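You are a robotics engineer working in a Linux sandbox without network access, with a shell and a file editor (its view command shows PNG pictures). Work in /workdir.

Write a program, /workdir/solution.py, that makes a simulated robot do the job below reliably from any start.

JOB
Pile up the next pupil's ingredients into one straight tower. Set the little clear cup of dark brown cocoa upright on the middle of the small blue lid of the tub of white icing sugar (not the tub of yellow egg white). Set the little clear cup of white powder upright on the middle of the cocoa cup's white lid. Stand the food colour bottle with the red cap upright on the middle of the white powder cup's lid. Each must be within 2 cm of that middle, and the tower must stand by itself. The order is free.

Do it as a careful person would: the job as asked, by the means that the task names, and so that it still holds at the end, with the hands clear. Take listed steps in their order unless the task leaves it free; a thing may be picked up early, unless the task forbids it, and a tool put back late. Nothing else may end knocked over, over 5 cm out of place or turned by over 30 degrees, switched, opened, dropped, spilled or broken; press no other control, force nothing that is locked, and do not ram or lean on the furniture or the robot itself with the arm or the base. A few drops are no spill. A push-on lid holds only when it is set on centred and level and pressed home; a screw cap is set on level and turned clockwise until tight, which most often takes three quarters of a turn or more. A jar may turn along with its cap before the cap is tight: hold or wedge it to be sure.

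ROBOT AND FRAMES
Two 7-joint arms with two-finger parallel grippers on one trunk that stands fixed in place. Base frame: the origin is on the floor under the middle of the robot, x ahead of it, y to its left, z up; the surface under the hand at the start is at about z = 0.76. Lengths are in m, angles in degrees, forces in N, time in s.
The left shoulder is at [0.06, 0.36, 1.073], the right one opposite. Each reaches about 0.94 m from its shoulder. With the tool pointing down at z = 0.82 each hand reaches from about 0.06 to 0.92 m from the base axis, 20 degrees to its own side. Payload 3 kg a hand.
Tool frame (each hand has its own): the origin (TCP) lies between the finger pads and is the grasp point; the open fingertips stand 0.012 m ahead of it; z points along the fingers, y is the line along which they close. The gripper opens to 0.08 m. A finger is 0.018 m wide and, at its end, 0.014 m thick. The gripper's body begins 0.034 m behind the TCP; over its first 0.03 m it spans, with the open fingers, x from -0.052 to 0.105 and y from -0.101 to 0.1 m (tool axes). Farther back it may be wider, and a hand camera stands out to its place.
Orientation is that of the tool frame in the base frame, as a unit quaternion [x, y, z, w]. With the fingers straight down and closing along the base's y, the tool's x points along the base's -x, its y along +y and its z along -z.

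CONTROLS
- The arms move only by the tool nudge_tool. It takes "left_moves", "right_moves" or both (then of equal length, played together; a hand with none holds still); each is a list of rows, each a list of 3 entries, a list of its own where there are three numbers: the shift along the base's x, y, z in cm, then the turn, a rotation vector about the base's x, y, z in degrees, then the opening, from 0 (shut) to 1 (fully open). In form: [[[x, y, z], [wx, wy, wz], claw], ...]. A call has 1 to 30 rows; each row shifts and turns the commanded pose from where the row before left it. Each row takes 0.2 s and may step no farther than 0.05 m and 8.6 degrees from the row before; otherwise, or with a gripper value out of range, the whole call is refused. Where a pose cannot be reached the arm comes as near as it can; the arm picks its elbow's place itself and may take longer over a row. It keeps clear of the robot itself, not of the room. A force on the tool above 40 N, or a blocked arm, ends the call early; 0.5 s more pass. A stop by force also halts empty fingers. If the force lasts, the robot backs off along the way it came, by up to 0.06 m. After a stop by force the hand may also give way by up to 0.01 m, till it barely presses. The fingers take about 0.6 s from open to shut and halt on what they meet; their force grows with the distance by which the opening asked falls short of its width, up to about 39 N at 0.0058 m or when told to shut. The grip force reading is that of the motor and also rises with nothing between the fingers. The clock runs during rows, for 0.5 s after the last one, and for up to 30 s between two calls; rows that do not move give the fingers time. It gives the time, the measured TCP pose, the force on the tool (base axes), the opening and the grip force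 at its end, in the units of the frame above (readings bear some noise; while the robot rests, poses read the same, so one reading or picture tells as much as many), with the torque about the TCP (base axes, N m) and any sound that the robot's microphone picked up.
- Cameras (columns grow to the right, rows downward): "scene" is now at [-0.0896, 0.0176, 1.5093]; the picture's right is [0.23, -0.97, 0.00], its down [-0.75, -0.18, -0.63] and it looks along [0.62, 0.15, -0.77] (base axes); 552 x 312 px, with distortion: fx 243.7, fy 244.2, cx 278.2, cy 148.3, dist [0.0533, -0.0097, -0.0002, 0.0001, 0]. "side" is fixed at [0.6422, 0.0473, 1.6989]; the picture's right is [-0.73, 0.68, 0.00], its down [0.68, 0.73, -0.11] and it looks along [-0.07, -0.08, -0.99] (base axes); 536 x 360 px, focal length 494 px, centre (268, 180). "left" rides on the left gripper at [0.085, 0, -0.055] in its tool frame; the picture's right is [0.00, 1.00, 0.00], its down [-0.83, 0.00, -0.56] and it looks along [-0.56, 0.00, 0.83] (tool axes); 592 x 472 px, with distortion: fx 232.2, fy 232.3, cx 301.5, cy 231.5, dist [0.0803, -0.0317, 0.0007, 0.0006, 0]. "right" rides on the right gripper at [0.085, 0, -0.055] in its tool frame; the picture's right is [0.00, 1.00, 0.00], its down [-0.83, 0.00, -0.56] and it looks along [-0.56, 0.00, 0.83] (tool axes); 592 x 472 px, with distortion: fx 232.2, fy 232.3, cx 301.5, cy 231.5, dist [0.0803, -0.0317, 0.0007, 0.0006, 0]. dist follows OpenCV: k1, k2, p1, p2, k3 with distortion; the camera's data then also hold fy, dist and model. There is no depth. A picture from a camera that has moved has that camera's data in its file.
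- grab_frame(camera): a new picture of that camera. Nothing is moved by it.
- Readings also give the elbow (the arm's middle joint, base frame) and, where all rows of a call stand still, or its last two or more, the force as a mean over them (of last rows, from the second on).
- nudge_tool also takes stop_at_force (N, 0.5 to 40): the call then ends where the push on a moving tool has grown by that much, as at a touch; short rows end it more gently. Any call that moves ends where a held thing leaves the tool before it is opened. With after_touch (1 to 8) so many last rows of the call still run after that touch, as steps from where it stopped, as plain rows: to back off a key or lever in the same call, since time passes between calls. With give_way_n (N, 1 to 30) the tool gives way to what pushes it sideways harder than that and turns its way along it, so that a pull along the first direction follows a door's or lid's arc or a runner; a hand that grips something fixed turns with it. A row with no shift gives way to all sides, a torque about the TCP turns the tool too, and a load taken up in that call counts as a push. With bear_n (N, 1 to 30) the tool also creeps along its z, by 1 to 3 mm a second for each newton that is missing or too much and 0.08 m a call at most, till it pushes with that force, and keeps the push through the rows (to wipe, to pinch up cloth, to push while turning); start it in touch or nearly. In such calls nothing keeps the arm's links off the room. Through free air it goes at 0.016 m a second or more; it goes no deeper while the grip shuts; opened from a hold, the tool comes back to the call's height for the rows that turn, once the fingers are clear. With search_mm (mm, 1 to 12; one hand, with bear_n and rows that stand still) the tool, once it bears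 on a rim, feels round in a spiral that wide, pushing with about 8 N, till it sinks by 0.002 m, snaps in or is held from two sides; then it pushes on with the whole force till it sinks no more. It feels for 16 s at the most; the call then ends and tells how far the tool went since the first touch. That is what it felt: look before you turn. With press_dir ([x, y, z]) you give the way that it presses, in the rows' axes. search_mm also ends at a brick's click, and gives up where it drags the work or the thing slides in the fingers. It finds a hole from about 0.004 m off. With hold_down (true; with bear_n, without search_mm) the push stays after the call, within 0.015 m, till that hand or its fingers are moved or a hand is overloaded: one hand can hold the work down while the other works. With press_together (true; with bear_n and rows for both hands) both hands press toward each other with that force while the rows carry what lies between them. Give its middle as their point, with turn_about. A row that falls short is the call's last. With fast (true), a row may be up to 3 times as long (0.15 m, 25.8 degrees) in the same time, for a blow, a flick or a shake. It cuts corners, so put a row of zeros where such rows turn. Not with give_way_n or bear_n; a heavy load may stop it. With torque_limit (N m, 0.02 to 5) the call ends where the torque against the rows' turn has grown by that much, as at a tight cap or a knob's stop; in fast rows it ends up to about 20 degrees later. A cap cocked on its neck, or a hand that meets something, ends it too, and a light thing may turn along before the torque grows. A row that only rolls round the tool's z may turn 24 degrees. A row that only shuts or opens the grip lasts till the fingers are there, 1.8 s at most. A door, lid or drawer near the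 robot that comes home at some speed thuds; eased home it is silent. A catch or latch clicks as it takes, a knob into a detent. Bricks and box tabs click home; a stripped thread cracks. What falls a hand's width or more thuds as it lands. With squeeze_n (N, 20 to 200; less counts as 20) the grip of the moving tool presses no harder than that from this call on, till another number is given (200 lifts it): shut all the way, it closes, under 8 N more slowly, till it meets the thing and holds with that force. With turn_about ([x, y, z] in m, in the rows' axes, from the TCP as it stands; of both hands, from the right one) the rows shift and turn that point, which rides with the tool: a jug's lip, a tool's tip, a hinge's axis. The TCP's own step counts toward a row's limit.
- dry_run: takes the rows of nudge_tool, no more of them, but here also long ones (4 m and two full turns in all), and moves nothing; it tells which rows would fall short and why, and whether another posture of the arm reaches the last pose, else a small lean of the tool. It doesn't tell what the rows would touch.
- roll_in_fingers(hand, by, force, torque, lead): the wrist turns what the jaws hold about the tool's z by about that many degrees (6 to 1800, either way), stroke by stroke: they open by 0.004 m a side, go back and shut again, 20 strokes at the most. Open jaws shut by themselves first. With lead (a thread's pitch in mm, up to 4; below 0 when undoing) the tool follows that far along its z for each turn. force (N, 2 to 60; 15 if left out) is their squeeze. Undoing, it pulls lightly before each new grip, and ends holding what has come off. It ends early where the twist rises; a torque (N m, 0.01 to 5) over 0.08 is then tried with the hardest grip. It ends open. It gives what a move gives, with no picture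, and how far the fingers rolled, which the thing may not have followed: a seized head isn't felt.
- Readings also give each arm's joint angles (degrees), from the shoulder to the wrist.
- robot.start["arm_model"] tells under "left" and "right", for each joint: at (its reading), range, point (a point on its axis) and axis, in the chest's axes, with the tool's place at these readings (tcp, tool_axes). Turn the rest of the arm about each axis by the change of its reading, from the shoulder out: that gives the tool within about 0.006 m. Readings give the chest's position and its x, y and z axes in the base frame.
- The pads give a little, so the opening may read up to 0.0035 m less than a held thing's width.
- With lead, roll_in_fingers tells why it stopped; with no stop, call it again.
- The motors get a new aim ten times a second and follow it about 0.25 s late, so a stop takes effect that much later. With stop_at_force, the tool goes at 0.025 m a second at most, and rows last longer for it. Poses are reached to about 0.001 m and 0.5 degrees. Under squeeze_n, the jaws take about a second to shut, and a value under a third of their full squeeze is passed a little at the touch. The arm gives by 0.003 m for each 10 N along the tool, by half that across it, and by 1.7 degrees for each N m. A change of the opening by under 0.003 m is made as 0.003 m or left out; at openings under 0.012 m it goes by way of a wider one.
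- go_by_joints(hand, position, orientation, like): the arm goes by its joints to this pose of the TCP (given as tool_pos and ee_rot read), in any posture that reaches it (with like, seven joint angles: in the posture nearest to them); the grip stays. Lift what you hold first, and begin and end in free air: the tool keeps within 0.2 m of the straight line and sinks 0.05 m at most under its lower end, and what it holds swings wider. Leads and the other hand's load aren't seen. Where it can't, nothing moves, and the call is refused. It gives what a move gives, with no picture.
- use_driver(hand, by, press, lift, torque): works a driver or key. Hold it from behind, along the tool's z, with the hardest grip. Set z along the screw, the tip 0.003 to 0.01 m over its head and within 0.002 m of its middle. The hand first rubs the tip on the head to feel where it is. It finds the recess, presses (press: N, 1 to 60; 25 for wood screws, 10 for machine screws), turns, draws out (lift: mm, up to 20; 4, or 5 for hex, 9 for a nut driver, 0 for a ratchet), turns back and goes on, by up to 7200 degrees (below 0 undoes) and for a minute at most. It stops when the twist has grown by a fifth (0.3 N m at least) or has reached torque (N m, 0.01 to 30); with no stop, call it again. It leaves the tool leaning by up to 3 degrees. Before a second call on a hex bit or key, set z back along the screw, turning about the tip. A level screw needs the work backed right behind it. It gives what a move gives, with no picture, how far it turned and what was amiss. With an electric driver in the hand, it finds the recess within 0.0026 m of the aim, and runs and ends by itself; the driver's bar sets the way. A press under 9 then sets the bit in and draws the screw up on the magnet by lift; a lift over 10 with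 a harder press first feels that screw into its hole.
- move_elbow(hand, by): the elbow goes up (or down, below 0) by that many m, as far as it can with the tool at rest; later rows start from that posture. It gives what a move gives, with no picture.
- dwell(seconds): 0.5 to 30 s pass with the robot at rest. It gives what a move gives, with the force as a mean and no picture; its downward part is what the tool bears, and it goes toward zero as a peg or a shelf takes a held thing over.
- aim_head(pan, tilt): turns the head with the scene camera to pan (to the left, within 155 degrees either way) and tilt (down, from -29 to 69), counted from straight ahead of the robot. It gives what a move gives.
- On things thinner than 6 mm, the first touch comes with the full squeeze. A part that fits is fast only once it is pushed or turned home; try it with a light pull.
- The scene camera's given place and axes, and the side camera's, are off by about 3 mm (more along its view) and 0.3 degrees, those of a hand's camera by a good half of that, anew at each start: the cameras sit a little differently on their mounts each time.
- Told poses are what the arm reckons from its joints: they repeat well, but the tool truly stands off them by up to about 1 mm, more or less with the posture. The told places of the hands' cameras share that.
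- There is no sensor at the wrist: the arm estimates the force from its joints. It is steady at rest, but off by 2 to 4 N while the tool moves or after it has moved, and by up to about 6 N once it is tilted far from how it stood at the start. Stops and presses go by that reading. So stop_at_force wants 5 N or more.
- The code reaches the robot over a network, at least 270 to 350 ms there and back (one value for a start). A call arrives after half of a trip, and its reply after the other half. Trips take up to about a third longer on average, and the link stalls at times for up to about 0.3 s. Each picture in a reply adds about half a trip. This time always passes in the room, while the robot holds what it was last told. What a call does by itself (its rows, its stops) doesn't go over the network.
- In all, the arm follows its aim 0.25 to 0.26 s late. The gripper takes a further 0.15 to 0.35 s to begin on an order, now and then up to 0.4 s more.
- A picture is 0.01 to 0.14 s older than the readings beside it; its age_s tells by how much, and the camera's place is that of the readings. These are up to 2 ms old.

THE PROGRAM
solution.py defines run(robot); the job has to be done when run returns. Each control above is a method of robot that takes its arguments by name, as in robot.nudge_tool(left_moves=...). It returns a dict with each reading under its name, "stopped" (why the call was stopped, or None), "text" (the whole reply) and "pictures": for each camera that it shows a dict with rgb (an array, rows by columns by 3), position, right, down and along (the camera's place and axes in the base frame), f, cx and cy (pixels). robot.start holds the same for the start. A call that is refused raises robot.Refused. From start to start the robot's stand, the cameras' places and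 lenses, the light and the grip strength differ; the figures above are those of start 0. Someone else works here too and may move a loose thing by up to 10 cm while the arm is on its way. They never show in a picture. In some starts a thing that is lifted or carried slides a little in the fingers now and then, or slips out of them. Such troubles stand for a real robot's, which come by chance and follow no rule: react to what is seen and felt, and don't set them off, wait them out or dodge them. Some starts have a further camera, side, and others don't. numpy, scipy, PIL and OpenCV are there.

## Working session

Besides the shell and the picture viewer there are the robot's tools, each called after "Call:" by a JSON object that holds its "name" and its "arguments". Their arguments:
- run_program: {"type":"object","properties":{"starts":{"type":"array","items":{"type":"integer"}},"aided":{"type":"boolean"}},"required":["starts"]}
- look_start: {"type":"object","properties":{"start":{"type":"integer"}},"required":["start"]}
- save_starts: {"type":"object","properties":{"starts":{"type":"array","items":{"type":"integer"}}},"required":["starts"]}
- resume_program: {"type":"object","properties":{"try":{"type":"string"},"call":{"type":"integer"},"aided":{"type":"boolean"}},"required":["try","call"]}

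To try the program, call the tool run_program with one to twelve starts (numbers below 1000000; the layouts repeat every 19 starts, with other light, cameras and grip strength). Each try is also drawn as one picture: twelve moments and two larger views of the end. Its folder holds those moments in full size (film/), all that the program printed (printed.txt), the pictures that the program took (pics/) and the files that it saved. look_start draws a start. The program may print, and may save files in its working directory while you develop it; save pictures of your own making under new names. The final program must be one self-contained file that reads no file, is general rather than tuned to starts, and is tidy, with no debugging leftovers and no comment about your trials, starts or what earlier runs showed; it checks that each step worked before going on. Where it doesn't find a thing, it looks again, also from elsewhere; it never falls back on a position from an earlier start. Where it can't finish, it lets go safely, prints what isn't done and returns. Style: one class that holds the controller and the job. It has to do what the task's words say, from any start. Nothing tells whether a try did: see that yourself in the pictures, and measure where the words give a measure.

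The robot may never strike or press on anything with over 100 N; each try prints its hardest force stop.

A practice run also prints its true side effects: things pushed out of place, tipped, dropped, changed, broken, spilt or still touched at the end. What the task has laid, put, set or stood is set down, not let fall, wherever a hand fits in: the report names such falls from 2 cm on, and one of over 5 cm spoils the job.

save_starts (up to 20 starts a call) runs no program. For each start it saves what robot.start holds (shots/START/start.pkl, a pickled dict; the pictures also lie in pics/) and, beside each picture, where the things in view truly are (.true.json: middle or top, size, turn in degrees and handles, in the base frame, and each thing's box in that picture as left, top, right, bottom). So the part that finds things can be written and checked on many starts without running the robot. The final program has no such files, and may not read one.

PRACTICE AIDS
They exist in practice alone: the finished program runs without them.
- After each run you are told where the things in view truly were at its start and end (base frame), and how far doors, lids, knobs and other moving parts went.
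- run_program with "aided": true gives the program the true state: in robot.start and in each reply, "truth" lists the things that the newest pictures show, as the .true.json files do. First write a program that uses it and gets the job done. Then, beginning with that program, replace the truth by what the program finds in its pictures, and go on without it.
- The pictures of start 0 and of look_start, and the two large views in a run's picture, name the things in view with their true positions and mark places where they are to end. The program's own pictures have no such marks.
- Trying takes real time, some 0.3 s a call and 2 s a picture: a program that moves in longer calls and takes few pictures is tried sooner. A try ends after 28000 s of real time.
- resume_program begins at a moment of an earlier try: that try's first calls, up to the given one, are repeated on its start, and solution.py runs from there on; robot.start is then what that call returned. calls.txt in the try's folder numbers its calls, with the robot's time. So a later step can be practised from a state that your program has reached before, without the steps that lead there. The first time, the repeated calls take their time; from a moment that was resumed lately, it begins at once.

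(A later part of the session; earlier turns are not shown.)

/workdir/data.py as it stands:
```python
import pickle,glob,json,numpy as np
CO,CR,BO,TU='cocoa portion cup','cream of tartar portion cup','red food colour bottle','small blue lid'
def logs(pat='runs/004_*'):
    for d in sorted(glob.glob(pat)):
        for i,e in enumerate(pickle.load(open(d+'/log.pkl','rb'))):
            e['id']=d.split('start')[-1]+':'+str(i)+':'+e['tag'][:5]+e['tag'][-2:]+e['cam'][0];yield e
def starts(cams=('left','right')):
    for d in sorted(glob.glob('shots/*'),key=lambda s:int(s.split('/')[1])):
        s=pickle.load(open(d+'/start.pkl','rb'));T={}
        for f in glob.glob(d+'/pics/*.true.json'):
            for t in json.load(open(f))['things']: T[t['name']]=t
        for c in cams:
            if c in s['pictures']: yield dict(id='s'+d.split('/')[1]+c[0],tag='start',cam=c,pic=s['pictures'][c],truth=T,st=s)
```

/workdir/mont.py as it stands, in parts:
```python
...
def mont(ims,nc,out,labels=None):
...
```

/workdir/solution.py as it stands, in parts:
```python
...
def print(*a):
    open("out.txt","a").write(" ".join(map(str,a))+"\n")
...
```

View /workdir/v/a.png

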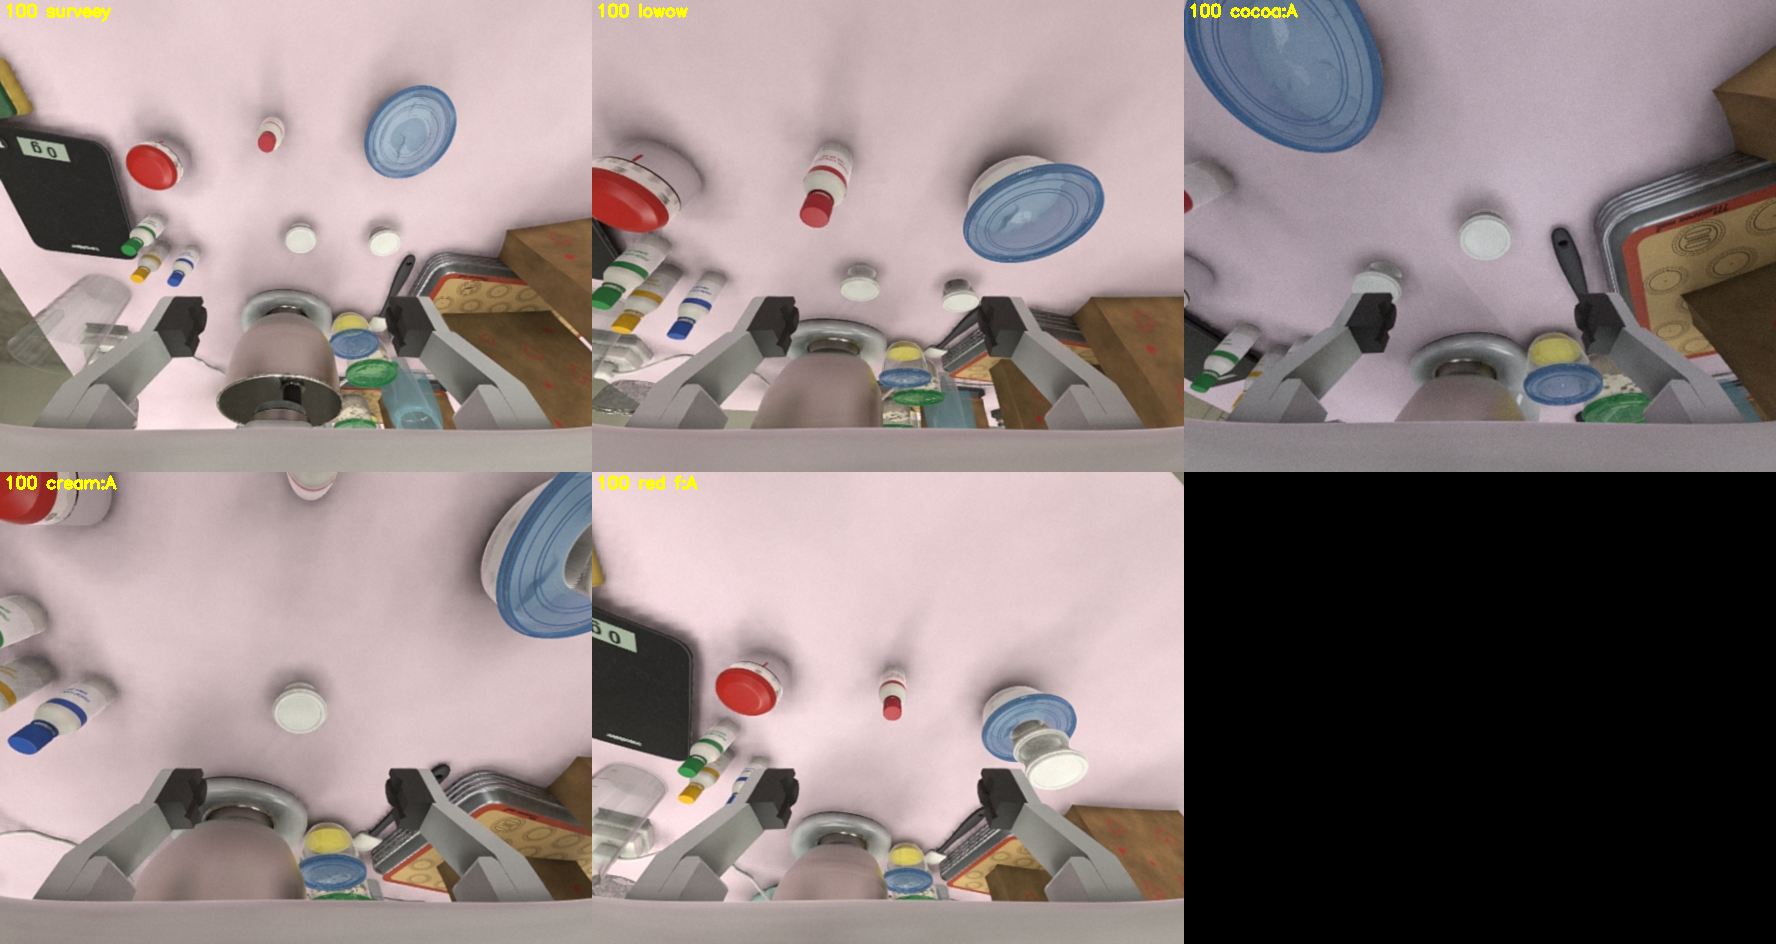

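View /workdir/v/b.png

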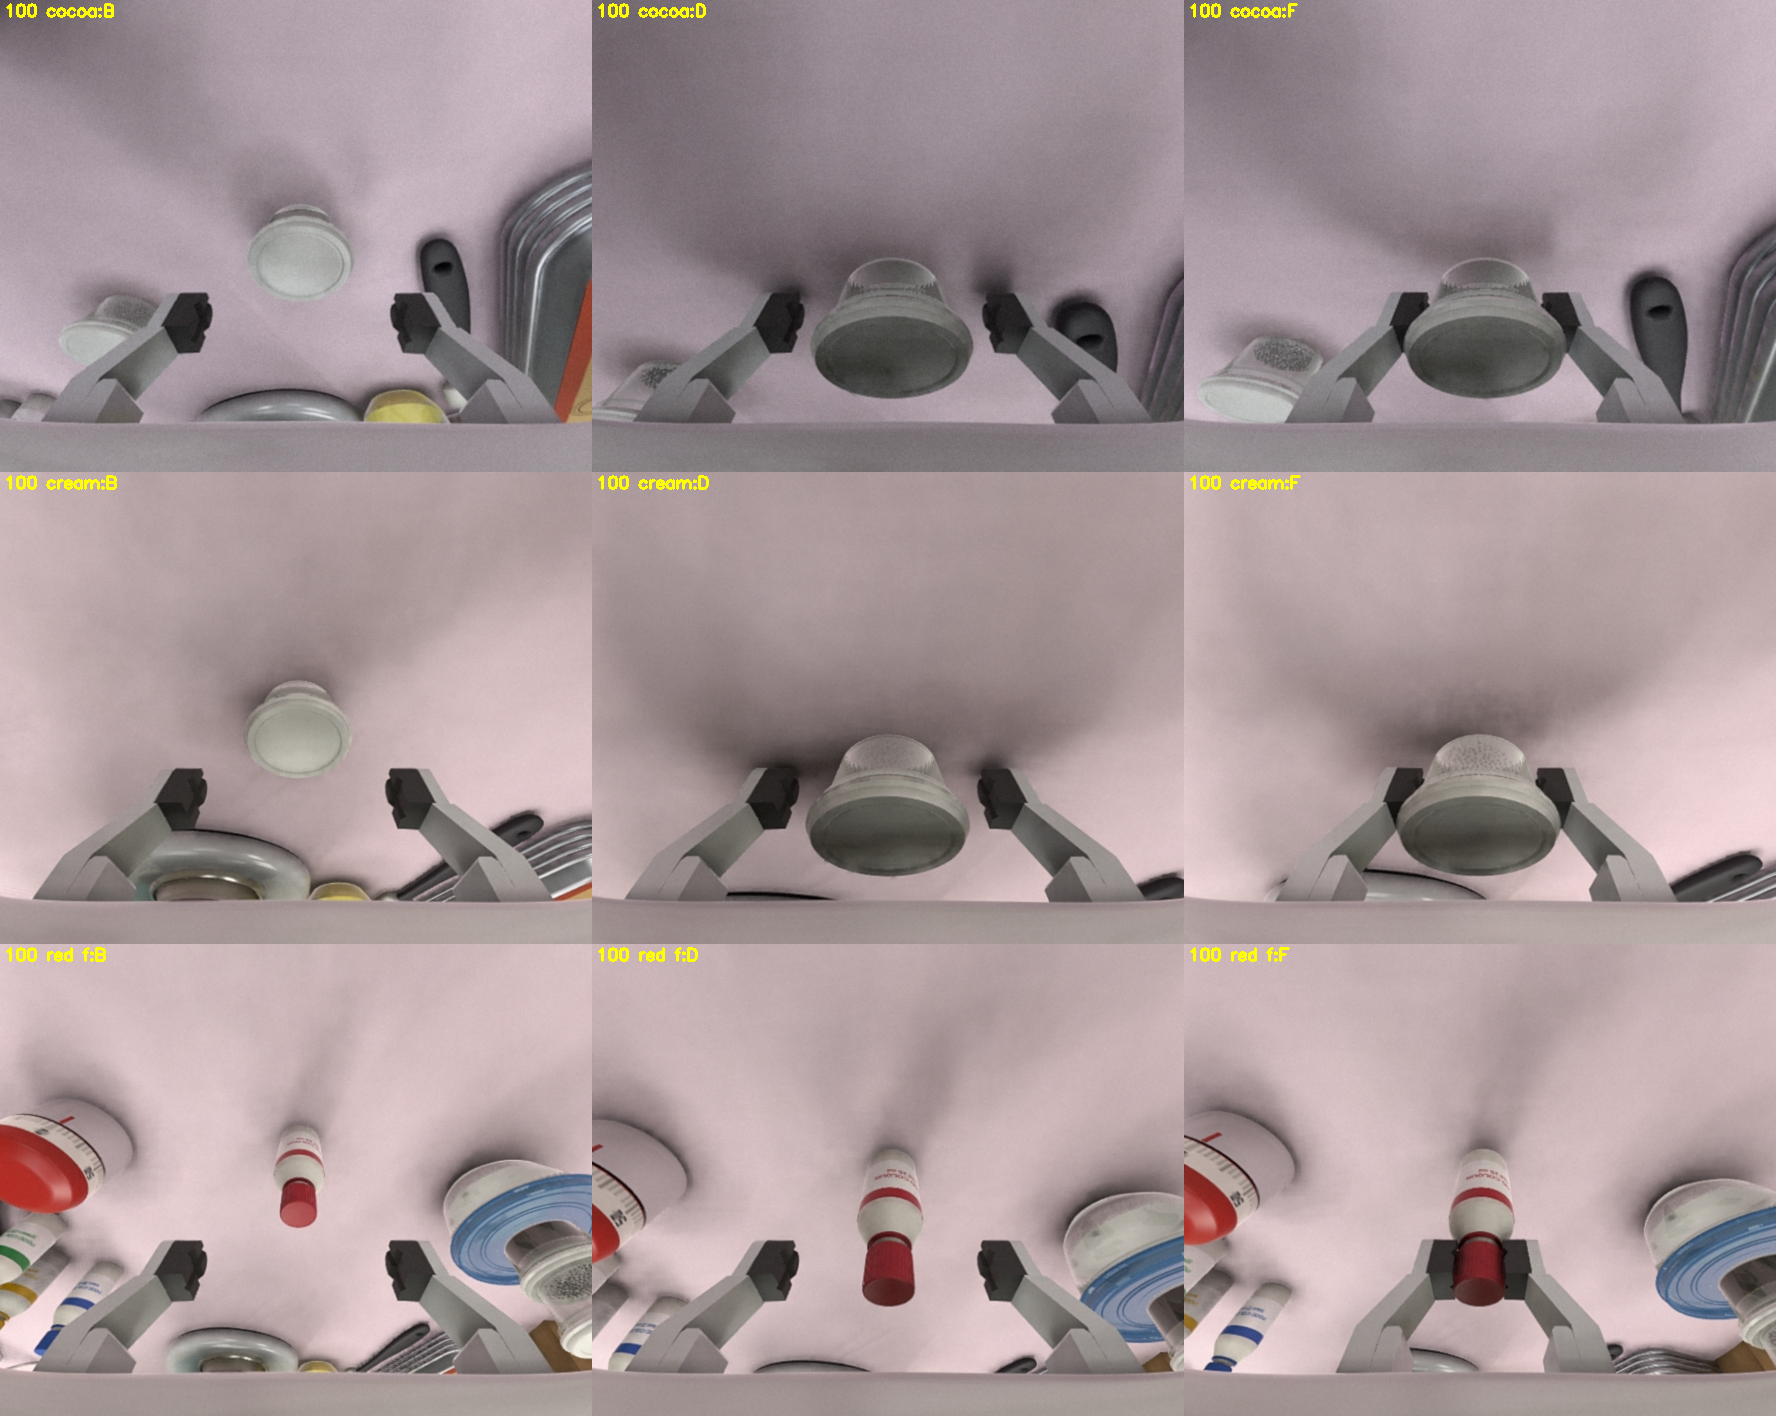

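View /workdir/v/c.png

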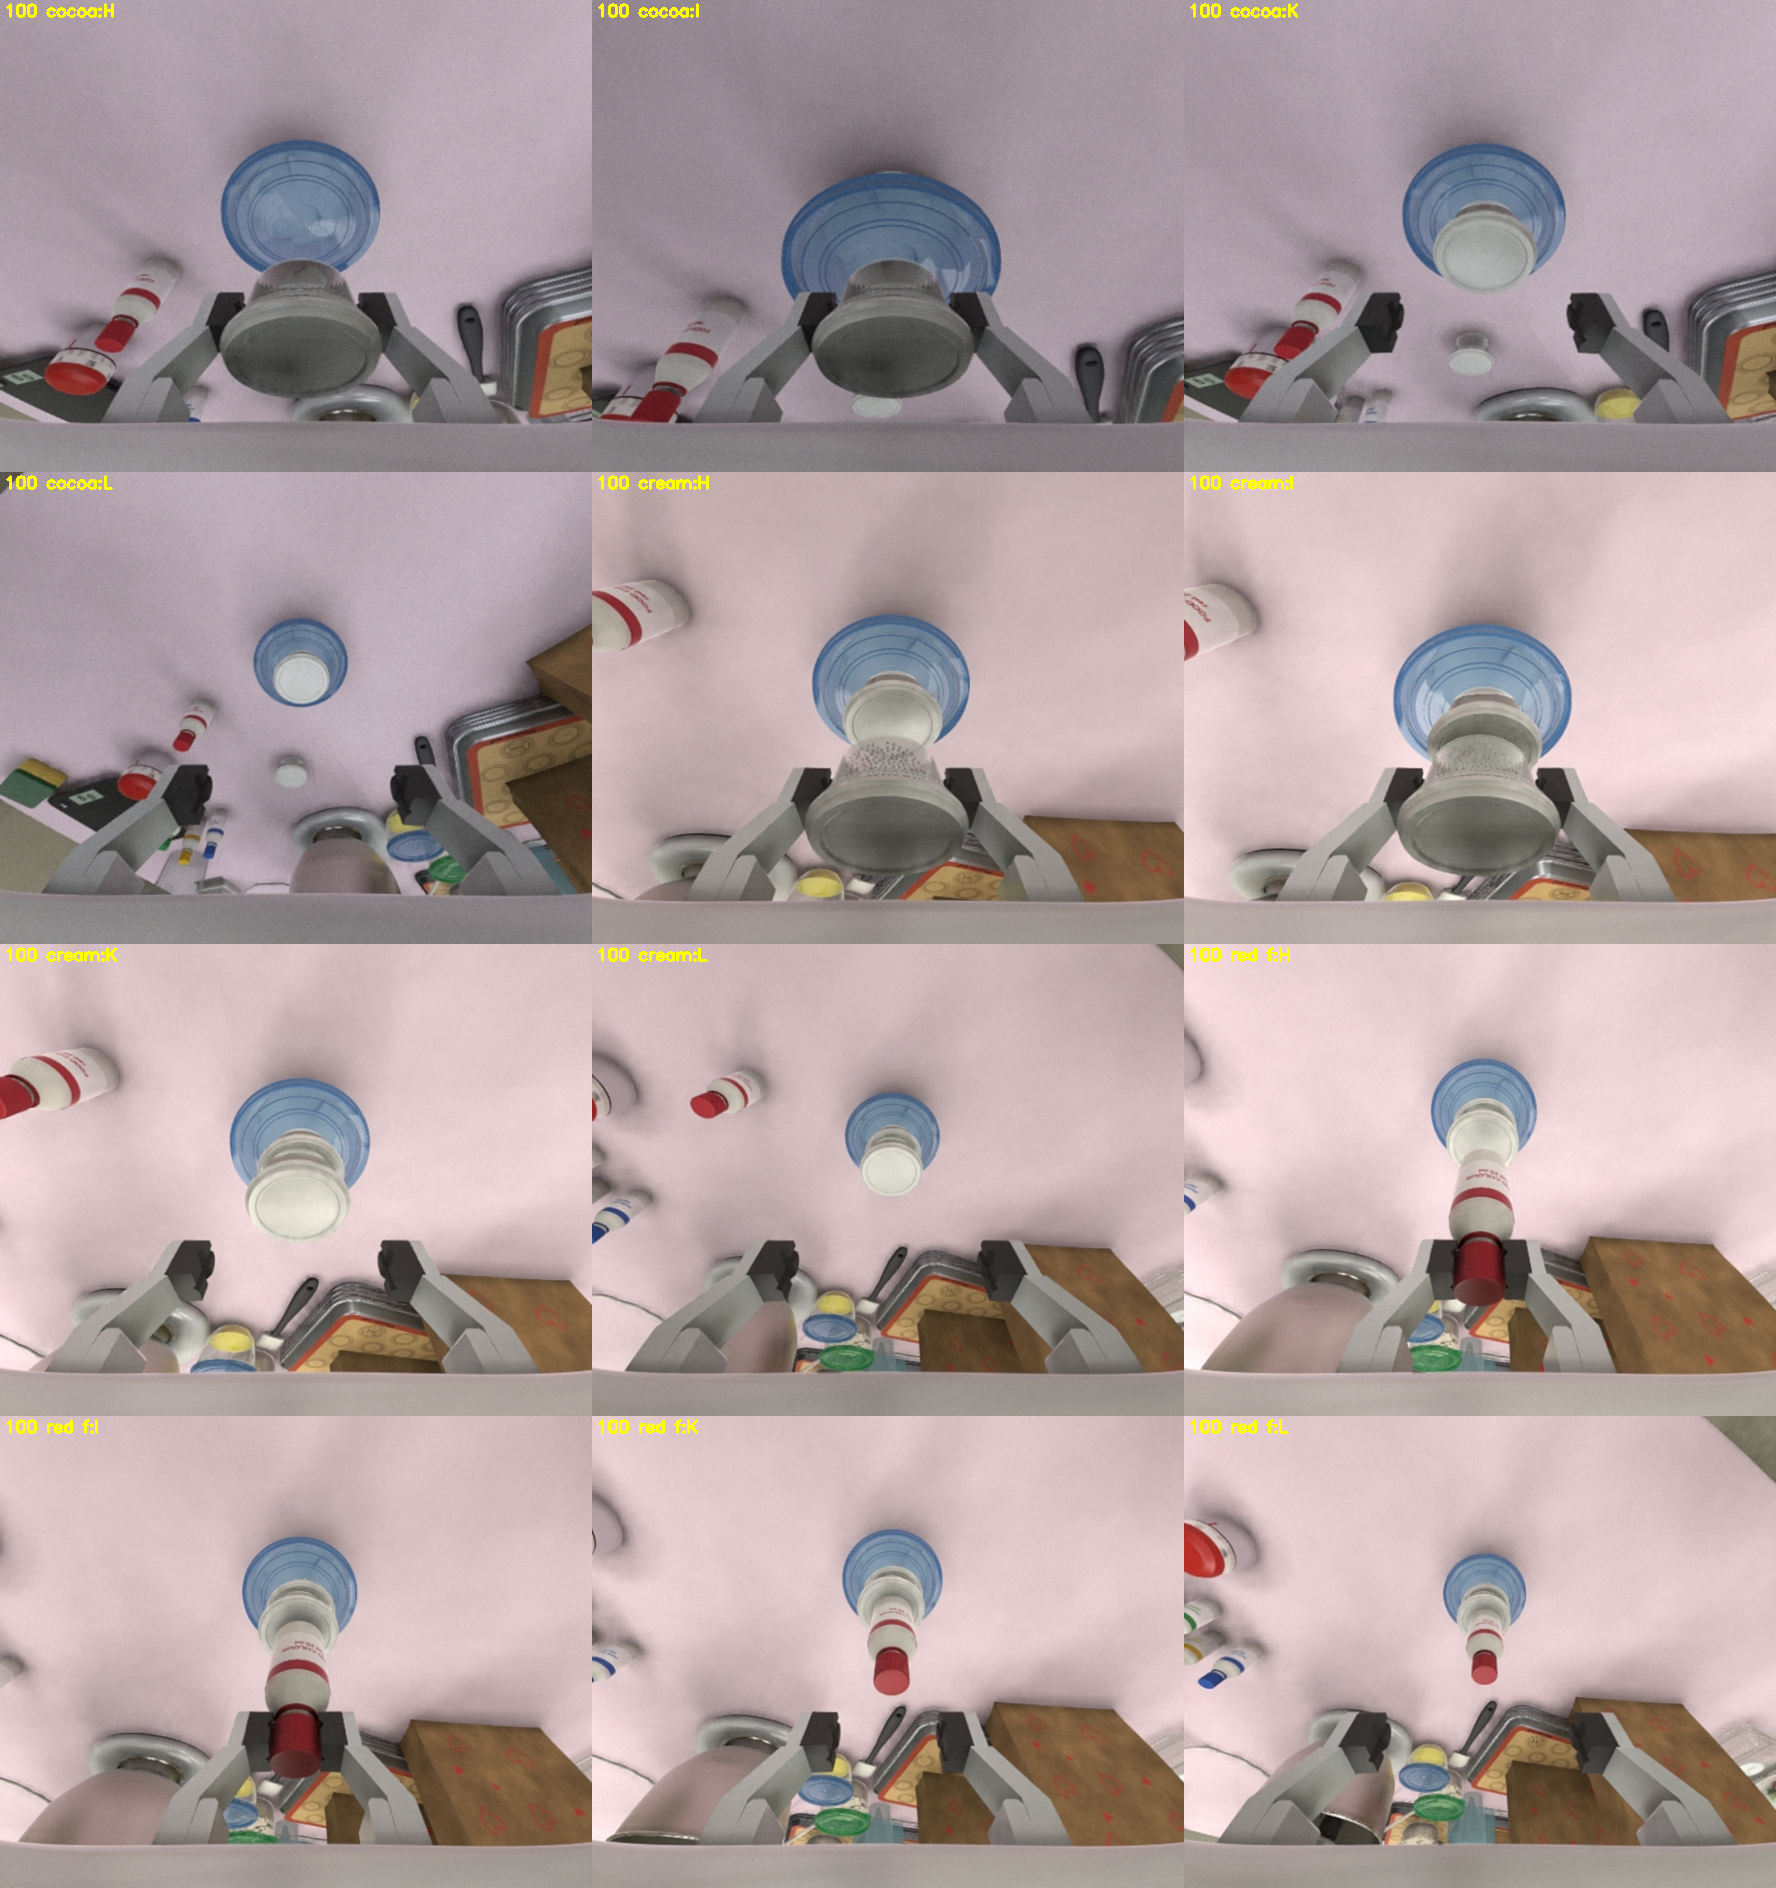

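```bash
cd /workdir && cat lib0.py | head -60; cat > st1.py <<'E'
import numpy as np,cv2
from data import *
def proj(p,P):
    P=np.asarray(P,float)-p['position'];x=P@p['right'];y=P@p['down'];z=P@p['along']
    x=x/z;y=y/z;r=x*x+y*y;k1,k2,p1,p2,k3=p['dist'];f=1+r*(k1+r*(k2+r*k3))
    return np.stack([p['f']*(x*f+2*p1*x*y+p2*(r+2*x*x))+p['cx'],p['fy']*(y*f+p1*(r+2*y*y)+2*p2*x*y)+p['cy']],-1)
def chroma(p):
    im=cv2.GaussianBlur(p['rgb'].astype(np.float32),(0,0),1.0);L=np.log(im+8)
    g=L[...,1]-(L[...,0]+L[...,2])/2;b=L[...,2]-L[...,0]
    ok=(im.max(2)<245)&(im.min(2)>60);ok[290:]=False
    g0,b0=np.median(g[ok]),np.median(b[ok])
    return g-g0,b-b0,im,(g0,b0,ok[:290].mean(),(im[:290].max(2)>=250).mean())
if __name__=='__main__':
  for e in list(logs())+list(starts()):
    if not e['tag'] in('survey','start'): continue
    p=e['pic'];g,b,im,c=chroma(p);s=e['id'].ljust(18)+' cloth %.3f %.3f ok %.2f sat %.2f'%c
    for n,z,rr in[(CO,.791,.015),(CR,.791,.015),(TU,.821,.05),(TU,.821,.02),(BO,.846,.003)]:
        if n not in e['truth']: s+=' |'+' '*16;continue
        a=np.linspace(0,6.28,20);c=e['truth'][n]['centre'];uv=proj(p,np.c_[c[0]+rr*np.cos(a),c[1]+rr*np.sin(a),z+0*a]).round().astype(int)
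        if uv.min()<0 or uv[:,0].max()>590 or uv[:,1].max()>290: s+=' |'+' '*16;continue
        s+=' | %5.2f %5.2f %3d'%tuple(np.median(m[uv[:,1],uv[:,0]]) for m in(g,b,im[...,1]))
    print(s)
E
python st1.py
```

```text
import numpy as np, pickle
from scipy.spatial.transform import Rotation as Rot
R0=Rot.from_quat([0,1,0,0])
SH={'left':np.array([.06,.36]),'right':np.array([.06,-.36])}
def ori(yaw,tilt): return Rot.from_euler('z',yaw,degrees=True)*Rot.from_euler('y',-tilt,degrees=True)*R0
class X:
    def __init__(s,r):
        s.r=r;s.st=dict(r.start);s.claw={'left':1.,'right':1.};s.T={};s.up(r.start);s.log=[]
    def up(s,rep):
        s.st.update(rep)
        for t in rep.get('truth',[]) or []:
            if t['name']!='lid' and t['name']!='white lid': s.T[t['name']]=t
        return rep
    def pose(s,h): return np.array(s.st[h+'_tool_pos']),Rot.from_quat(s.st[h+'_ee_rot'])
    def rows(s,h,p,R,step):
        p0,Q=s.pose(h);d=np.array(p)-p0;w=(R*Q.inv()).as_rotvec(degrees=True) if R is not None else np.zeros(3)
        n=max(1,int(np.ceil(max(np.linalg.norm(d)/step,np.linalg.norm(w)/7))))
        return [[list(d*100/n),list(w/n),s.claw[h]]]*n
    def go(s,h,p,R=None,step=.04,**k):
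        rep=s.up(s.r.nudge_tool(**{h+'_moves':s.rows(h,p,R,step)},**k))
        print(h,np.round(p,4),'->',rep[h+'_tool_pos'],rep['stopped'],rep[h+'_contact_force'],rep[h+'_gripper_width'],rep[h+'_grasp_force'],rep[h+'_joint angles'],list(rep.get('pictures',{})),rep['time'])
        return rep
    def grip(s,h,c,**k):
        s.claw[h]=c
        rep=s.up(s.r.nudge_tool(**{h+'_moves':[[[0,0,0],[0,0,0],c]]*3},**k));print('grip',rep['text'])
    def pic(s,c,tag):
        rep=s.up(s.r.grab_frame(camera=c));s.log.append((tag,c,rep));return rep
100:0:surveeyr     cloth -0.059 -0.097 ok 0.90 sat 0.00 |  0.08  0.03 236 |  0.08  0.03 221 |  0.03  0.31 154 |  0.06  0.28 165 | -0.42 -0.75  70
101:0:surveeyr     cloth -0.060 -0.058 ok 0.94 sat 0.00 |  0.08  0.03 212 |  0.08  0.03 203 |  0.02  0.30 147 |  0.06  0.31 154 | -0.36 -0.65  76
102:0:surveeyr     cloth -0.047 -0.101 ok 0.91 sat 0.00 |  0.08  0.03 210 |  0.08  0.03 209 |  0.03  0.39 133 |  0.07  0.34 149 | -0.38 -0.70  71
103:0:surveeyr     cloth -0.071 -0.093 ok 0.91 sat 0.00 |  0.08  0.04 202 |  0.08  0.03 202 |  0.03  0.39 120 |  0.07  0.32 148 | -0.33 -0.65  76
104:0:surveeyr     cloth -0.059 -0.053 ok 0.90 sat 0.00 |  0.08  0.04 219 |  0.08  0.03 214 |  0.04  0.37 132 |  0.07  0.31 158 | -0.43 -0.76  65
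105:0:surveeyr     cloth -0.072 -0.058 ok 0.91 sat 0.00 |  0.08  0.02 199 |  0.08  0.03 189 |  0.01  0.23 138 |  0.06  0.28 140 | -0.32 -0.61  74
106:0:surveeyr     cloth -0.054 -0.093 ok 0.34 sat 0.45 |  0.07  0.05 253 |  0.08  0.03 233 |  0.03  0.30 171 |  0.06  0.29 190 | -0.36 -0.67  88
107:0:surveeyr     cloth -0.061 -0.086 ok 0.92 sat 0.00 |  0.08  0.04 214 |  0.08  0.03 205 |  0.03  0.38 128 |  0.06  0.31 159 | -0.35 -0.65  77
s0l                cloth -0.058 -0.090 ok 0.79 sat 0.00 |  0.08  0.04 197 |  0.08  0.03 179 |  0.05  0.54 100 |  0.07  0.36 135 |                
s0r                cloth -0.048 0.036 ok 0.89 sat 0.00 |  0.08  0.03 166 |  0.08  0.03 157 |                 |                 | -0.34 -0.65  59
s1l                cloth -0.066 -0.054 ok 0.87 sat 0.00 |  0.08  0.04 198 |  0.08  0.03 168 |  0.04  0.46 106 |  0.07  0.33 145 | -0.65 -1.05  35
s1r                cloth -0.068 -0.081 ok 0.91 sat 0.00 |  0.08  0.03 205 |  0.08  0.03 180 |                 |  0.05  0.36 123 | -0.41 -0.73  59
s2l                cloth -0.072 -0.122 ok 0.95 sat 0.00 |                 |                 |  0.06  0.55  83 |  0.03  0.36 103 |                
s2r                cloth -0.050 -0.100 ok 0.94 sat 0.00 |                 |                 |                 |                 |                
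s3l                cloth -0.055 -0.097 ok 0.92 sat 0.00 |  0.08  0.04 226 |  0.08  0.03 199 |  0.04  0.45 115 |  0.06  0.30 156 | -0.62 -1.03  38
s3r                cloth -0.053 -0.100 ok 0.92 sat 0.00 |  0.07  0.04 226 |  0.08  0.02 209 |  0.04  0.33 157 |  0.05  0.31 147 | -0.42 -0.77  62
s4l                cloth -0.058 -0.066 ok 0.95 sat 0.00 |  0.08  0.04 194 |  0.08  0.03 165 |  0.04  0.41 117 |  0.06  0.37 131 |                
s4r                cloth -0.074 -0.118 ok 0.93 sat 0.00 |  0.08  0.03 200 |  0.08  0.03 178 |  0.03  0.42 131 |  0.05  0.35 131 | -0.44 -0.80  55
s5l                cloth -0.068 -0.060 ok 0.91 sat 0.00 |  0.08  0.03 211 |  0.08  0.03 182 |  0.05  0.56 101 |  0.07  0.36 138 |                
s5r                cloth -0.075 -0.087 ok 0.90 sat 0.00 |  0.08  0.03 184 |  0.08  0.03 164 |  0.03  0.41 100 |  0.06  0.35 113 | -0.42 -0.77  52
s6l                cloth -0.075 -0.099 ok 0.66 sat 0.26 |  0.08  0.04 239 |  0.08  0.03 206 |  0.05  0.52 120 |  0.06  0.35 162 |                
s6r                cloth -0.079 -0.073 ok 0.94 sat 0.00 |                 |                 |  0.01  0.26 152 |  0.03  0.31 149 | -0.31 -0.59  82
s7l                cloth -0.073 -0.031 ok 0.86 sat 0.00 |  0.08  0.04 202 |  0.08  0.03 177 |  0.05  0.55 100 |  0.06  0.37 128 |                
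s7r                cloth -0.085 -0.151 ok 0.92 sat 0.00 |  0.08  0.03 219 |  0.08  0.03 190 |  0.04  0.44 129 |  0.06  0.35 134 | -0.42 -0.77  61
s8l                cloth -0.092 -0.173 ok 0.92 sat 0.00 |  0.08  0.04 209 |  0.08  0.03 182 |  0.05  0.44 117 |  0.07  0.34 149 | -0.62 -1.03  31
s8r                cloth -0.084 -0.087 ok 0.85 sat 0.00 |  0.08  0.03 176 |  0.08  0.02 155 |                 |                 | -0.39 -0.75  42
s9l                cloth -0.063 -0.069 ok 0.78 sat 0.13 |  0.07  0.05 254 |  0.08  0.02 221 |  0.04  0.37 159 |  0.06  0.32 179 | -0.58 -0.97  53
s9r                cloth -0.085 -0.227 ok 0.94 sat 0.00 |                 |                 |  0.02  0.40 120 |  0.03  0.31 125 | -0.37 -0.69  64
s10l               cloth -0.054 -0.112 ok 0.94 sat 0.00 |  0.08  0.04 215 |  0.08  0.03 188 |  0.03  0.39 131 |  0.03  0.33 131 |                
s10r               cloth -0.067 -0.039 ok 0.99 sat 0.00 |                 |                 |  0.02  0.28 147 |  0.02  0.31 139 | -0.38 -0.67  67
s11l               cloth -0.071 -0.152 ok 0.95 sat 0.00 |                 |                 |  0.04  0.35 130 |  0.05  0.36 131 |                
s11r               cloth -0.056 -0.108 ok 0.93 sat 0.00 |  0.08  0.04 190 |  0.08  0.03 170 |                 |                 | -0.42 -0.75  59
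s12l               cloth -0.065 -0.010 ok 0.93 sat 0.00 |  0.09  0.04 164 |                 |  0.02  0.36 100 |  0.07  0.36 110 | -0.59 -0.98  30
s12r               cloth -0.056 -0.038 ok 0.92 sat 0.00 |  0.08  0.03 197 |  0.08  0.03 176 |                 |                 | -0.37 -0.69  66
s13l               cloth -0.064 -0.011 ok 0.97 sat 0.00 |  0.07  0.04 208 |  0.08  0.03 201 |                 |                 |                
s13r               cloth -0.056 -0.040 ok 0.91 sat 0.00 |  0.07  0.03 253 |  0.07  0.03 237 |                 |                 | -0.40 -0.73  82
s14l               cloth -0.068 -0.008 ok 0.96 sat 0.00 |                 |                 |  0.03  0.38 128 |  0.04  0.36 119 | -0.57 -0.98  35
s14r               cloth -0.067 -0.008 ok 0.93 sat 0.00 |  0.08  0.03 198 |  0.08  0.02 163 |                 |  0.02  0.33 126 | -0.42 -0.77  53
s15l               cloth -0.068 -0.110 ok 0.82 sat 0.00 |  0.08  0.04 196 |  0.08  0.03 174 |  0.01  0.32 128 |  0.05  0.34 122 |                
s15r               cloth -0.065 -0.150 ok 0.94 sat 0.00 |  0.08  0.04 180 |                 |  0.02  0.35 109 |  0.02  0.35 110 | -0.41 -0.74  54
s16l               cloth -0.071 -0.116 ok 0.94 sat 0.00 |                 |                 |  0.05  0.47  82 |  0.06  0.35 106 | -0.56 -0.97  28
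s16r               cloth -0.069 -0.045 ok 0.95 sat 0.00 |  0.08  0.03 231 |                 |                 |  0.02  0.32 154 | -0.39 -0.73  73
s17l               cloth -0.035 0.006 ok 0.96 sat 0.00 |  0.07  0.04 230 |  0.08  0.02 202 |  0.06  0.57 117 |  0.06  0.34 157 |                
s17r               cloth -0.049 -0.064 ok 0.95 sat 0.00 |  0.08  0.03 223 |                 |  0.03  0.35 140 |  0.04  0.33 141 | -0.28 -0.57  92
s18l               cloth -0.053 -0.029 ok 0.83 sat 0.00 |  0.08  0.04 172 |  0.08  0.03 157 |                 |                 |                
s18r               cloth -0.070 -0.043 ok 0.95 sat 0.00 |  0.08  0.03 196 |  0.08  0.03 188 |  0.03  0.44 115 |  0.04  0.37 127 | -0.45 -0.79  58
s19l               cloth -0.063 -0.145 ok 0.94 sat 0.00 |                 |                 |  0.03  0.36 130 |  0.02  0.34 127 |                
s19r               cloth -0.060 -0.076 ok 0.96 sat 0.00 |                 |                 |  0.01  0.30 138 |  0.03  0.35 129 | -0.30 -0.58  80
```

```bash
cd /workdir && python - <<'E'
from data import *
import json,glob
seen={}
for f in sorted(glob.glob('shots/0/pics/*.true.json')):
    for t in json.load(open(f))['things']:
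        k=(t['name'],tuple(t['centre']))
        if k not in seen: seen[k]=1;print(t['name'],t['centre'],t.get('size'),t.get('foot_top_z'))
E
cat > z1.py <<'E'
from data import *;from st1 import *;from mont import mont
ims=[];lb=[]
for e in logs():
    if e['tag']!='low':continue
    for n in(CO,CR):
        u,v=proj(e['pic'],e['truth'][n]['centre']).round().astype(int)
        ims.append(cv2.resize(np.ascontiguousarray(e['pic']['rgb'][v-30:v+30,u-35:u+35]),None,fx=5,fy=5,interpolation=cv2.INTER_CUBIC));lb.append(e['id'][:3]+n[:5])
mont(ims,4,'v/a.png',lb)
ims=[]
for e in logs('runs/004_start10[0246]'):
    if e['tag'][:3]=='red' and e['tag'][-1] in 'BF':
        ims.append(cv2.resize(np.ascontiguousarray(e['pic']['rgb'][160:380,240:360]),None,fx=3,fy=3,interpolation=cv2.INTER_CUBIC))
mont(ims[:5],5,'v/b.png')
E
python z1.py
```

```text
cocoa portion cup [0.75, 0.05, 0.774] [0.052, 0.05, 0.028] [0.76, 0.788]
small blue lid [0.57, 0.0, 0.818] [0.109, 0.109, 0.008] [0.814, 0.821]
cream of tartar portion cup [0.77, -0.1, 0.774] [0.052, 0.05, 0.028] [0.76, 0.788]
white lid [0.75, 0.05, 0.789] [0.06, 0.06, 0.005] [0.786, 0.791]
red food colour bottle [0.6, -0.17, 0.801] [0.032, 0.032, 0.083] [0.76, 0.843]
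white lid [0.77, -0.1, 0.789] [0.06, 0.06, 0.005] [0.786, 0.791]
clamshell lid [0.684, 0.375, 1.026] None None
paper gift bag [0.69, 0.381, 0.894] None None
piping template sheet [0.707, 0.384, 0.897] None None
dial [0.67, -0.32, 0.808] None None
lid [0.6, -0.17, 0.838] [0.02, 0.02, 0.016] [0.83, 0.846]
lid [0.79, -0.355, 0.838] [0.02, 0.02, 0.016] [0.83, 0.846]
kitchen timer [0.67, -0.32, 0.777] [0.062, 0.062, 0.034] [0.76, 0.794]
paper gift bag [0.901, 0.341, 0.937] None None
green food colour bottle [0.79, -0.355, 0.801] [0.032, 0.032, 0.083] [0.76, 0.843]
lid [0.85, -0.355, 0.838] [0.02, 0.02, 0.016] [0.83, 0.846]
```

View /workdir/v/a.png

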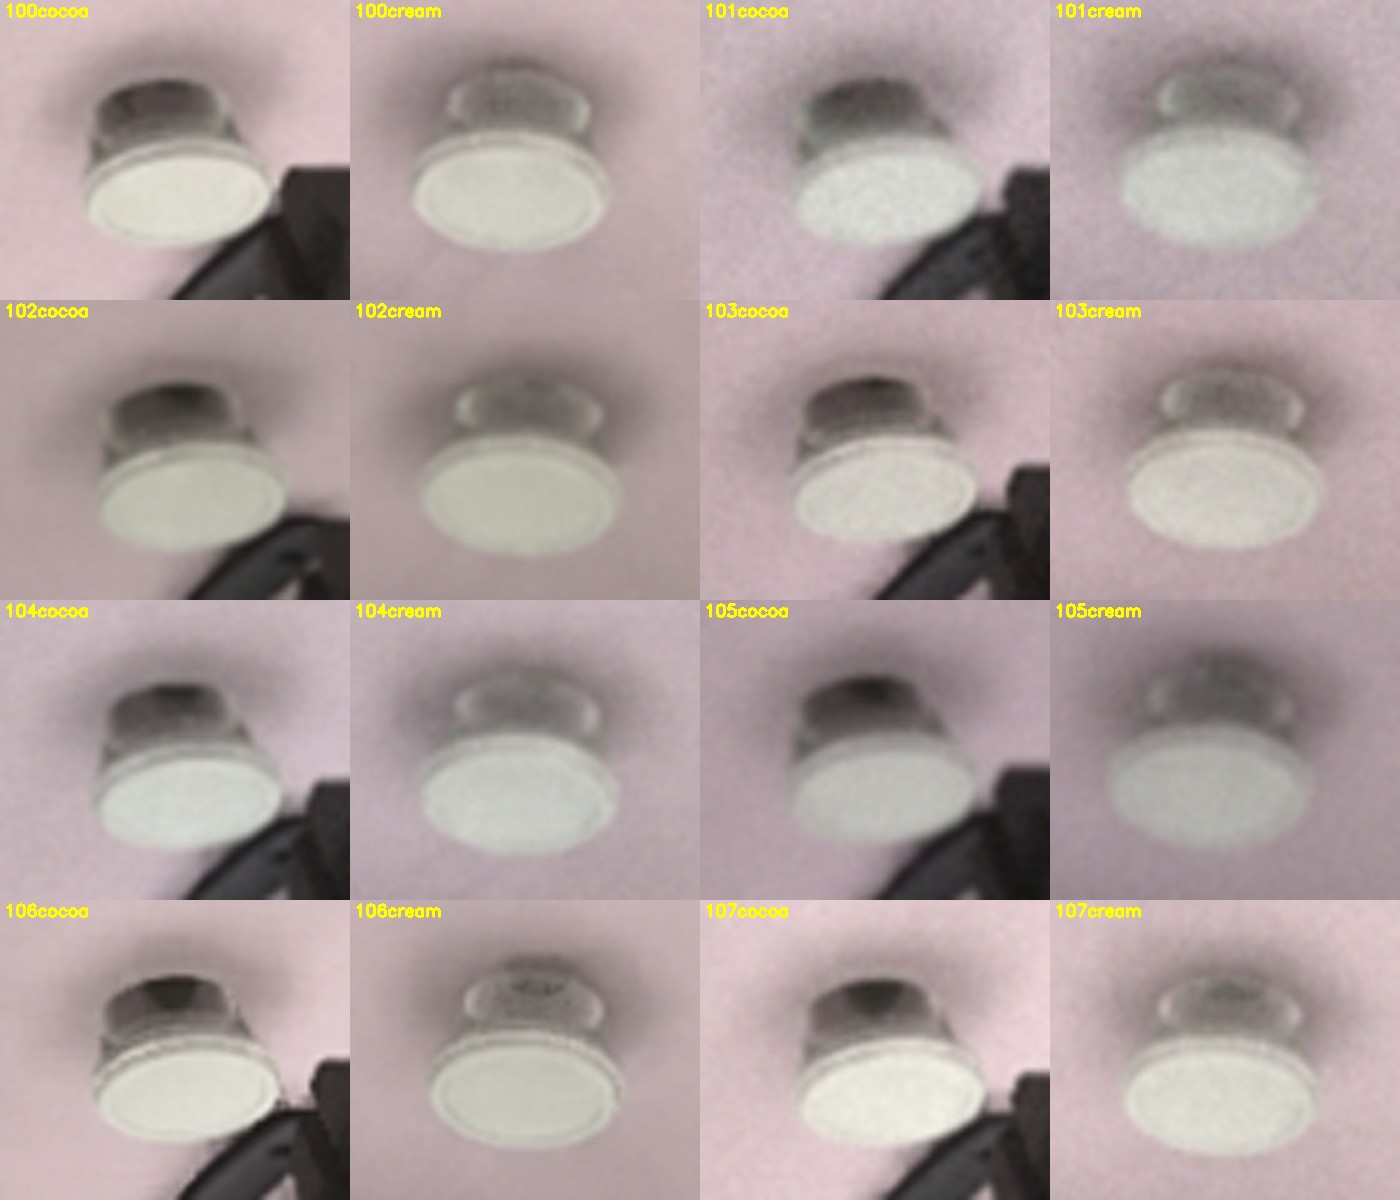

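View /workdir/v/b.png

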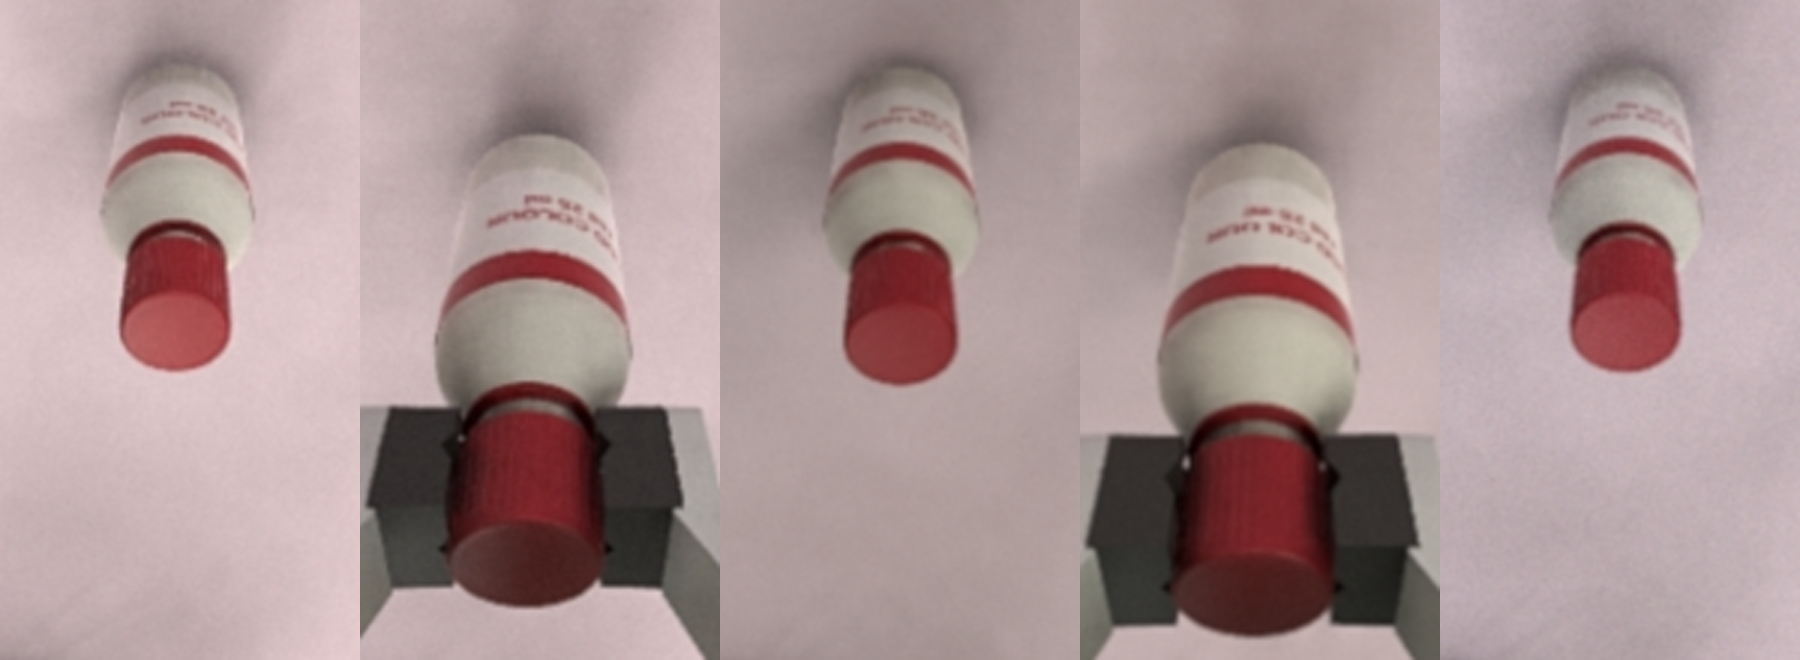

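```bash
cd /workdir && cat > vis.py <<'E'
import numpy as np, cv2
from scipy.spatial.transform import Rotation
TABLE=.76
UP=np.array([0.,0.,1.])
WHITE,BLUE,RED,BARE,YELLOW,LIGHT=range(6)
def ring(radius,height,angles,colour):
    a=np.radians(angles)
    return np.stack(np.broadcast_arrays(radius*np.cos(a),radius*np.sin(a),height,colour),-1)
def disc(radius,low,high,colour,first):
    a=np.arange(first,361-first,10.)
    z=np.where(np.cos(np.radians(a))>.4,low,high)
    return tuple(np.vstack([ring(radius+s*g,z,a,colour) for g in(.0015,.003,.005)]) for s in(-1,1))
TUB=disc(.0545,.054,.061,BLUE,5)
CUP=disc(.030,.026,.031,WHITE,50)
front=np.arange(-60,61,30.);back=np.arange(90,271,30.)
BOTTLE=(np.vstack([ring(.010,h,front,RED) for h in(.073,.080)]+[ring(r,.086,back,RED) for r in(.0085,.006)]+[ring(.016,h,front,RED) for h in(.043,.046)]+[ring(.0155,.054,front,WHITE)]),
        np.vstack([ring(r,.086,back,RED) for r in(.012,.015)]+[ring(r,.078,np.array([-90.,90]),RED) for r in(.012,.015)]+[ring(r,h,front,RED) for r,h in((.0155,.054),(.013,.060),(.016,.036))]))
def project(view,points):
    x,y,z=np.moveaxis((points-view['position'])@np.array([view['right'],view['down'],view['along']]).T,-1,0)
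    z=np.maximum(z,1e-6);x,y=x/z,y/z
    r=np.minimum(x*x+y*y,2.5)
    k1,k2,p1,p2,k3=view['dist']
    f=1+r*(k1+r*(k2+r*k3))
    return view['f']*(x*f+2*p1*x*y+p2*(r+2*x*x))+view['cx'],view['fy']*(y*f+p1*(r+2*y*y)+2*p2*x*y)+view['cy']
def prep(pic,pos,rot,width):
    view=dict(pic)
    rgb=cv2.GaussianBlur(view['rgb'].astype(np.float32),(0,0),1.)
    hidden=np.zeros(rgb.shape[:2],np.uint8)
    w=width/2
    parts=[[(x,s*y,z) for x in(-.011,.011) for y in(w-.001,w+.016) for z in(-.007,.013)] for s in(-1,1)]
    parts+=[[(x,s*(y+d),z) for x in(-.011,.011) for y in(w,w+.016) for d,z in((0,-.003),(.010,-.036),(.030,-.036))] for s in(-1,1)]
    for part in parts:
        cv2.fillConvexPoly(hidden,cv2.convexHull(np.stack(project(view,pos+rot.apply(part)),-1).astype(np.int32)),1)
    hidden[int(project(view,pos+rot.apply([.017,0,-.034]))[1]):]=1
    r,g,b=np.moveaxis(np.log(rgb+8),-1,0)
    green,blue=g-(r+b)/2,b-r
    plain=(hidden==0)&(rgb.max(2)<248)&(rgb.min(2)>50)
    for spread in (.2,.05):
        green=green-np.median(green[plain]);blue=blue-np.median(blue[plain])
        plain&=np.hypot(green,blue/2)<spread
    ramp=lambda v,a,b:np.clip((v-a)/(b-a),0,1)
    maps=np.stack([ramp(green,.01,.07)*ramp(green,.2,.14)*ramp(abs(blue-.03),.2,.1),
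        ramp(blue,.08,.24)*ramp(green,.25,.15),
        ramp(green,-.07,-.25),
        ramp(np.hypot(green,blue/2),.05,.025),
        ramp(green,.1,.2)*ramp(blue,-.2,-.4),
        rgb.mean(2)]).astype(np.float32)
    maps[:,hidden>0]=np.nan
    view['maps']=maps
    return view
from scipy.ndimage import map_coordinates
def sample(view,points,colour):
    u,v=project(view,points)
    n,h,w=view['maps'].shape
    inside=(u>=0)&(u<w-1)&(v>=0)&(v<h-1)
    val=map_coordinates(view['maps'].reshape(n*h,w),[np.where(inside,v,0)+colour*h,np.where(inside,u,0)],order=1)
    return np.where(inside,val,np.nan)
def read(view,marks,feet,axis=UP):
    feet=np.atleast_2d(feet);axis=np.broadcast_to(axis,feet.shape)
    side=np.cross(axis,view['position']-feet);side/=np.linalg.norm(side,axis=1,keepdims=True)+1e-9
    frames=np.stack([np.cross(side,axis),side,axis],1)
    val=sample(view,feet[:,None]+marks[:,:3]@frames,marks[:,3])
    seen=np.isfinite(val).sum(1)
    return np.where(seen>.55*len(marks),np.nansum(val,1)/np.maximum(seen,1),np.nan)
def match(view,shape,feet,axis=UP):
    return np.nan_to_num(read(view,shape[0],feet,axis)-read(view,shape[1],feet,axis),nan=-1)
def patch(centre,half,step):
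    t=np.arange(-half,half+step/2,step)
    return np.asarray(centre)+np.stack(np.broadcast_arrays(t[:,None],t[None],0.),-1).reshape(-1,3)
def find(view,shape,centre,half,count=3):
    feet=patch(centre,half,.004)
    feet=feet[read(view,shape[0][::len(shape[0])//8],feet)>.35]
    scores=match(view,shape,feet);found=[]
    while len(feet) and len(found)<count:
        foot=feet[scores.argmax()]
        apart=np.linalg.norm(feet-foot,axis=1)>.03
        feet,scores=feet[apart],scores[apart]
        for half,step in((.004,.001),(.0012,.0004)):
            near=patch(foot,half,step);s=match(view,shape,near);foot=near[s.argmax()]
        found.append((s.max(),foot))
    return sorted(found,key=lambda f:-f[0])
def ev(e):
    st=e['st'];h=e['cam']
    return prep(e['pic'],np.array(st[h+'_tool_pos']),Rotation.from_quat(st[h+'_ee_rot']),st[h+'_gripper_width'])
E
cat > z2.py <<'E'
from data import *;from vis import *;from mont import mont
ims=[];lb=[]
for e in list(logs('runs/004_start106'))+list(logs('runs/004_start101')):
    if e['tag'] in('survey','low') or e['tag'][-2:] in(':B',':H') and e['tag'][:2]!='co':
        v=ev(e);m=v['maps'];im=np.nan_to_num(np.dstack([m[RED]+m[WHITE]+m[YELLOW],m[WHITE]+m[YELLOW],m[BLUE]+m[WHITE]])+.2*m[BARE][...,None],nan=0)
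        im=np.clip(im*255,0,255).astype(np.uint8);hid=np.isnan(m[0]);im[hid]=e['pic']['rgb'][hid]*np.array([.3,.8,.3])
        ims.append(im);lb.append(e['id'])
mont(ims[:9],3,'v/a.png',lb)
E
python z2.py
```

```text
(no output)
```

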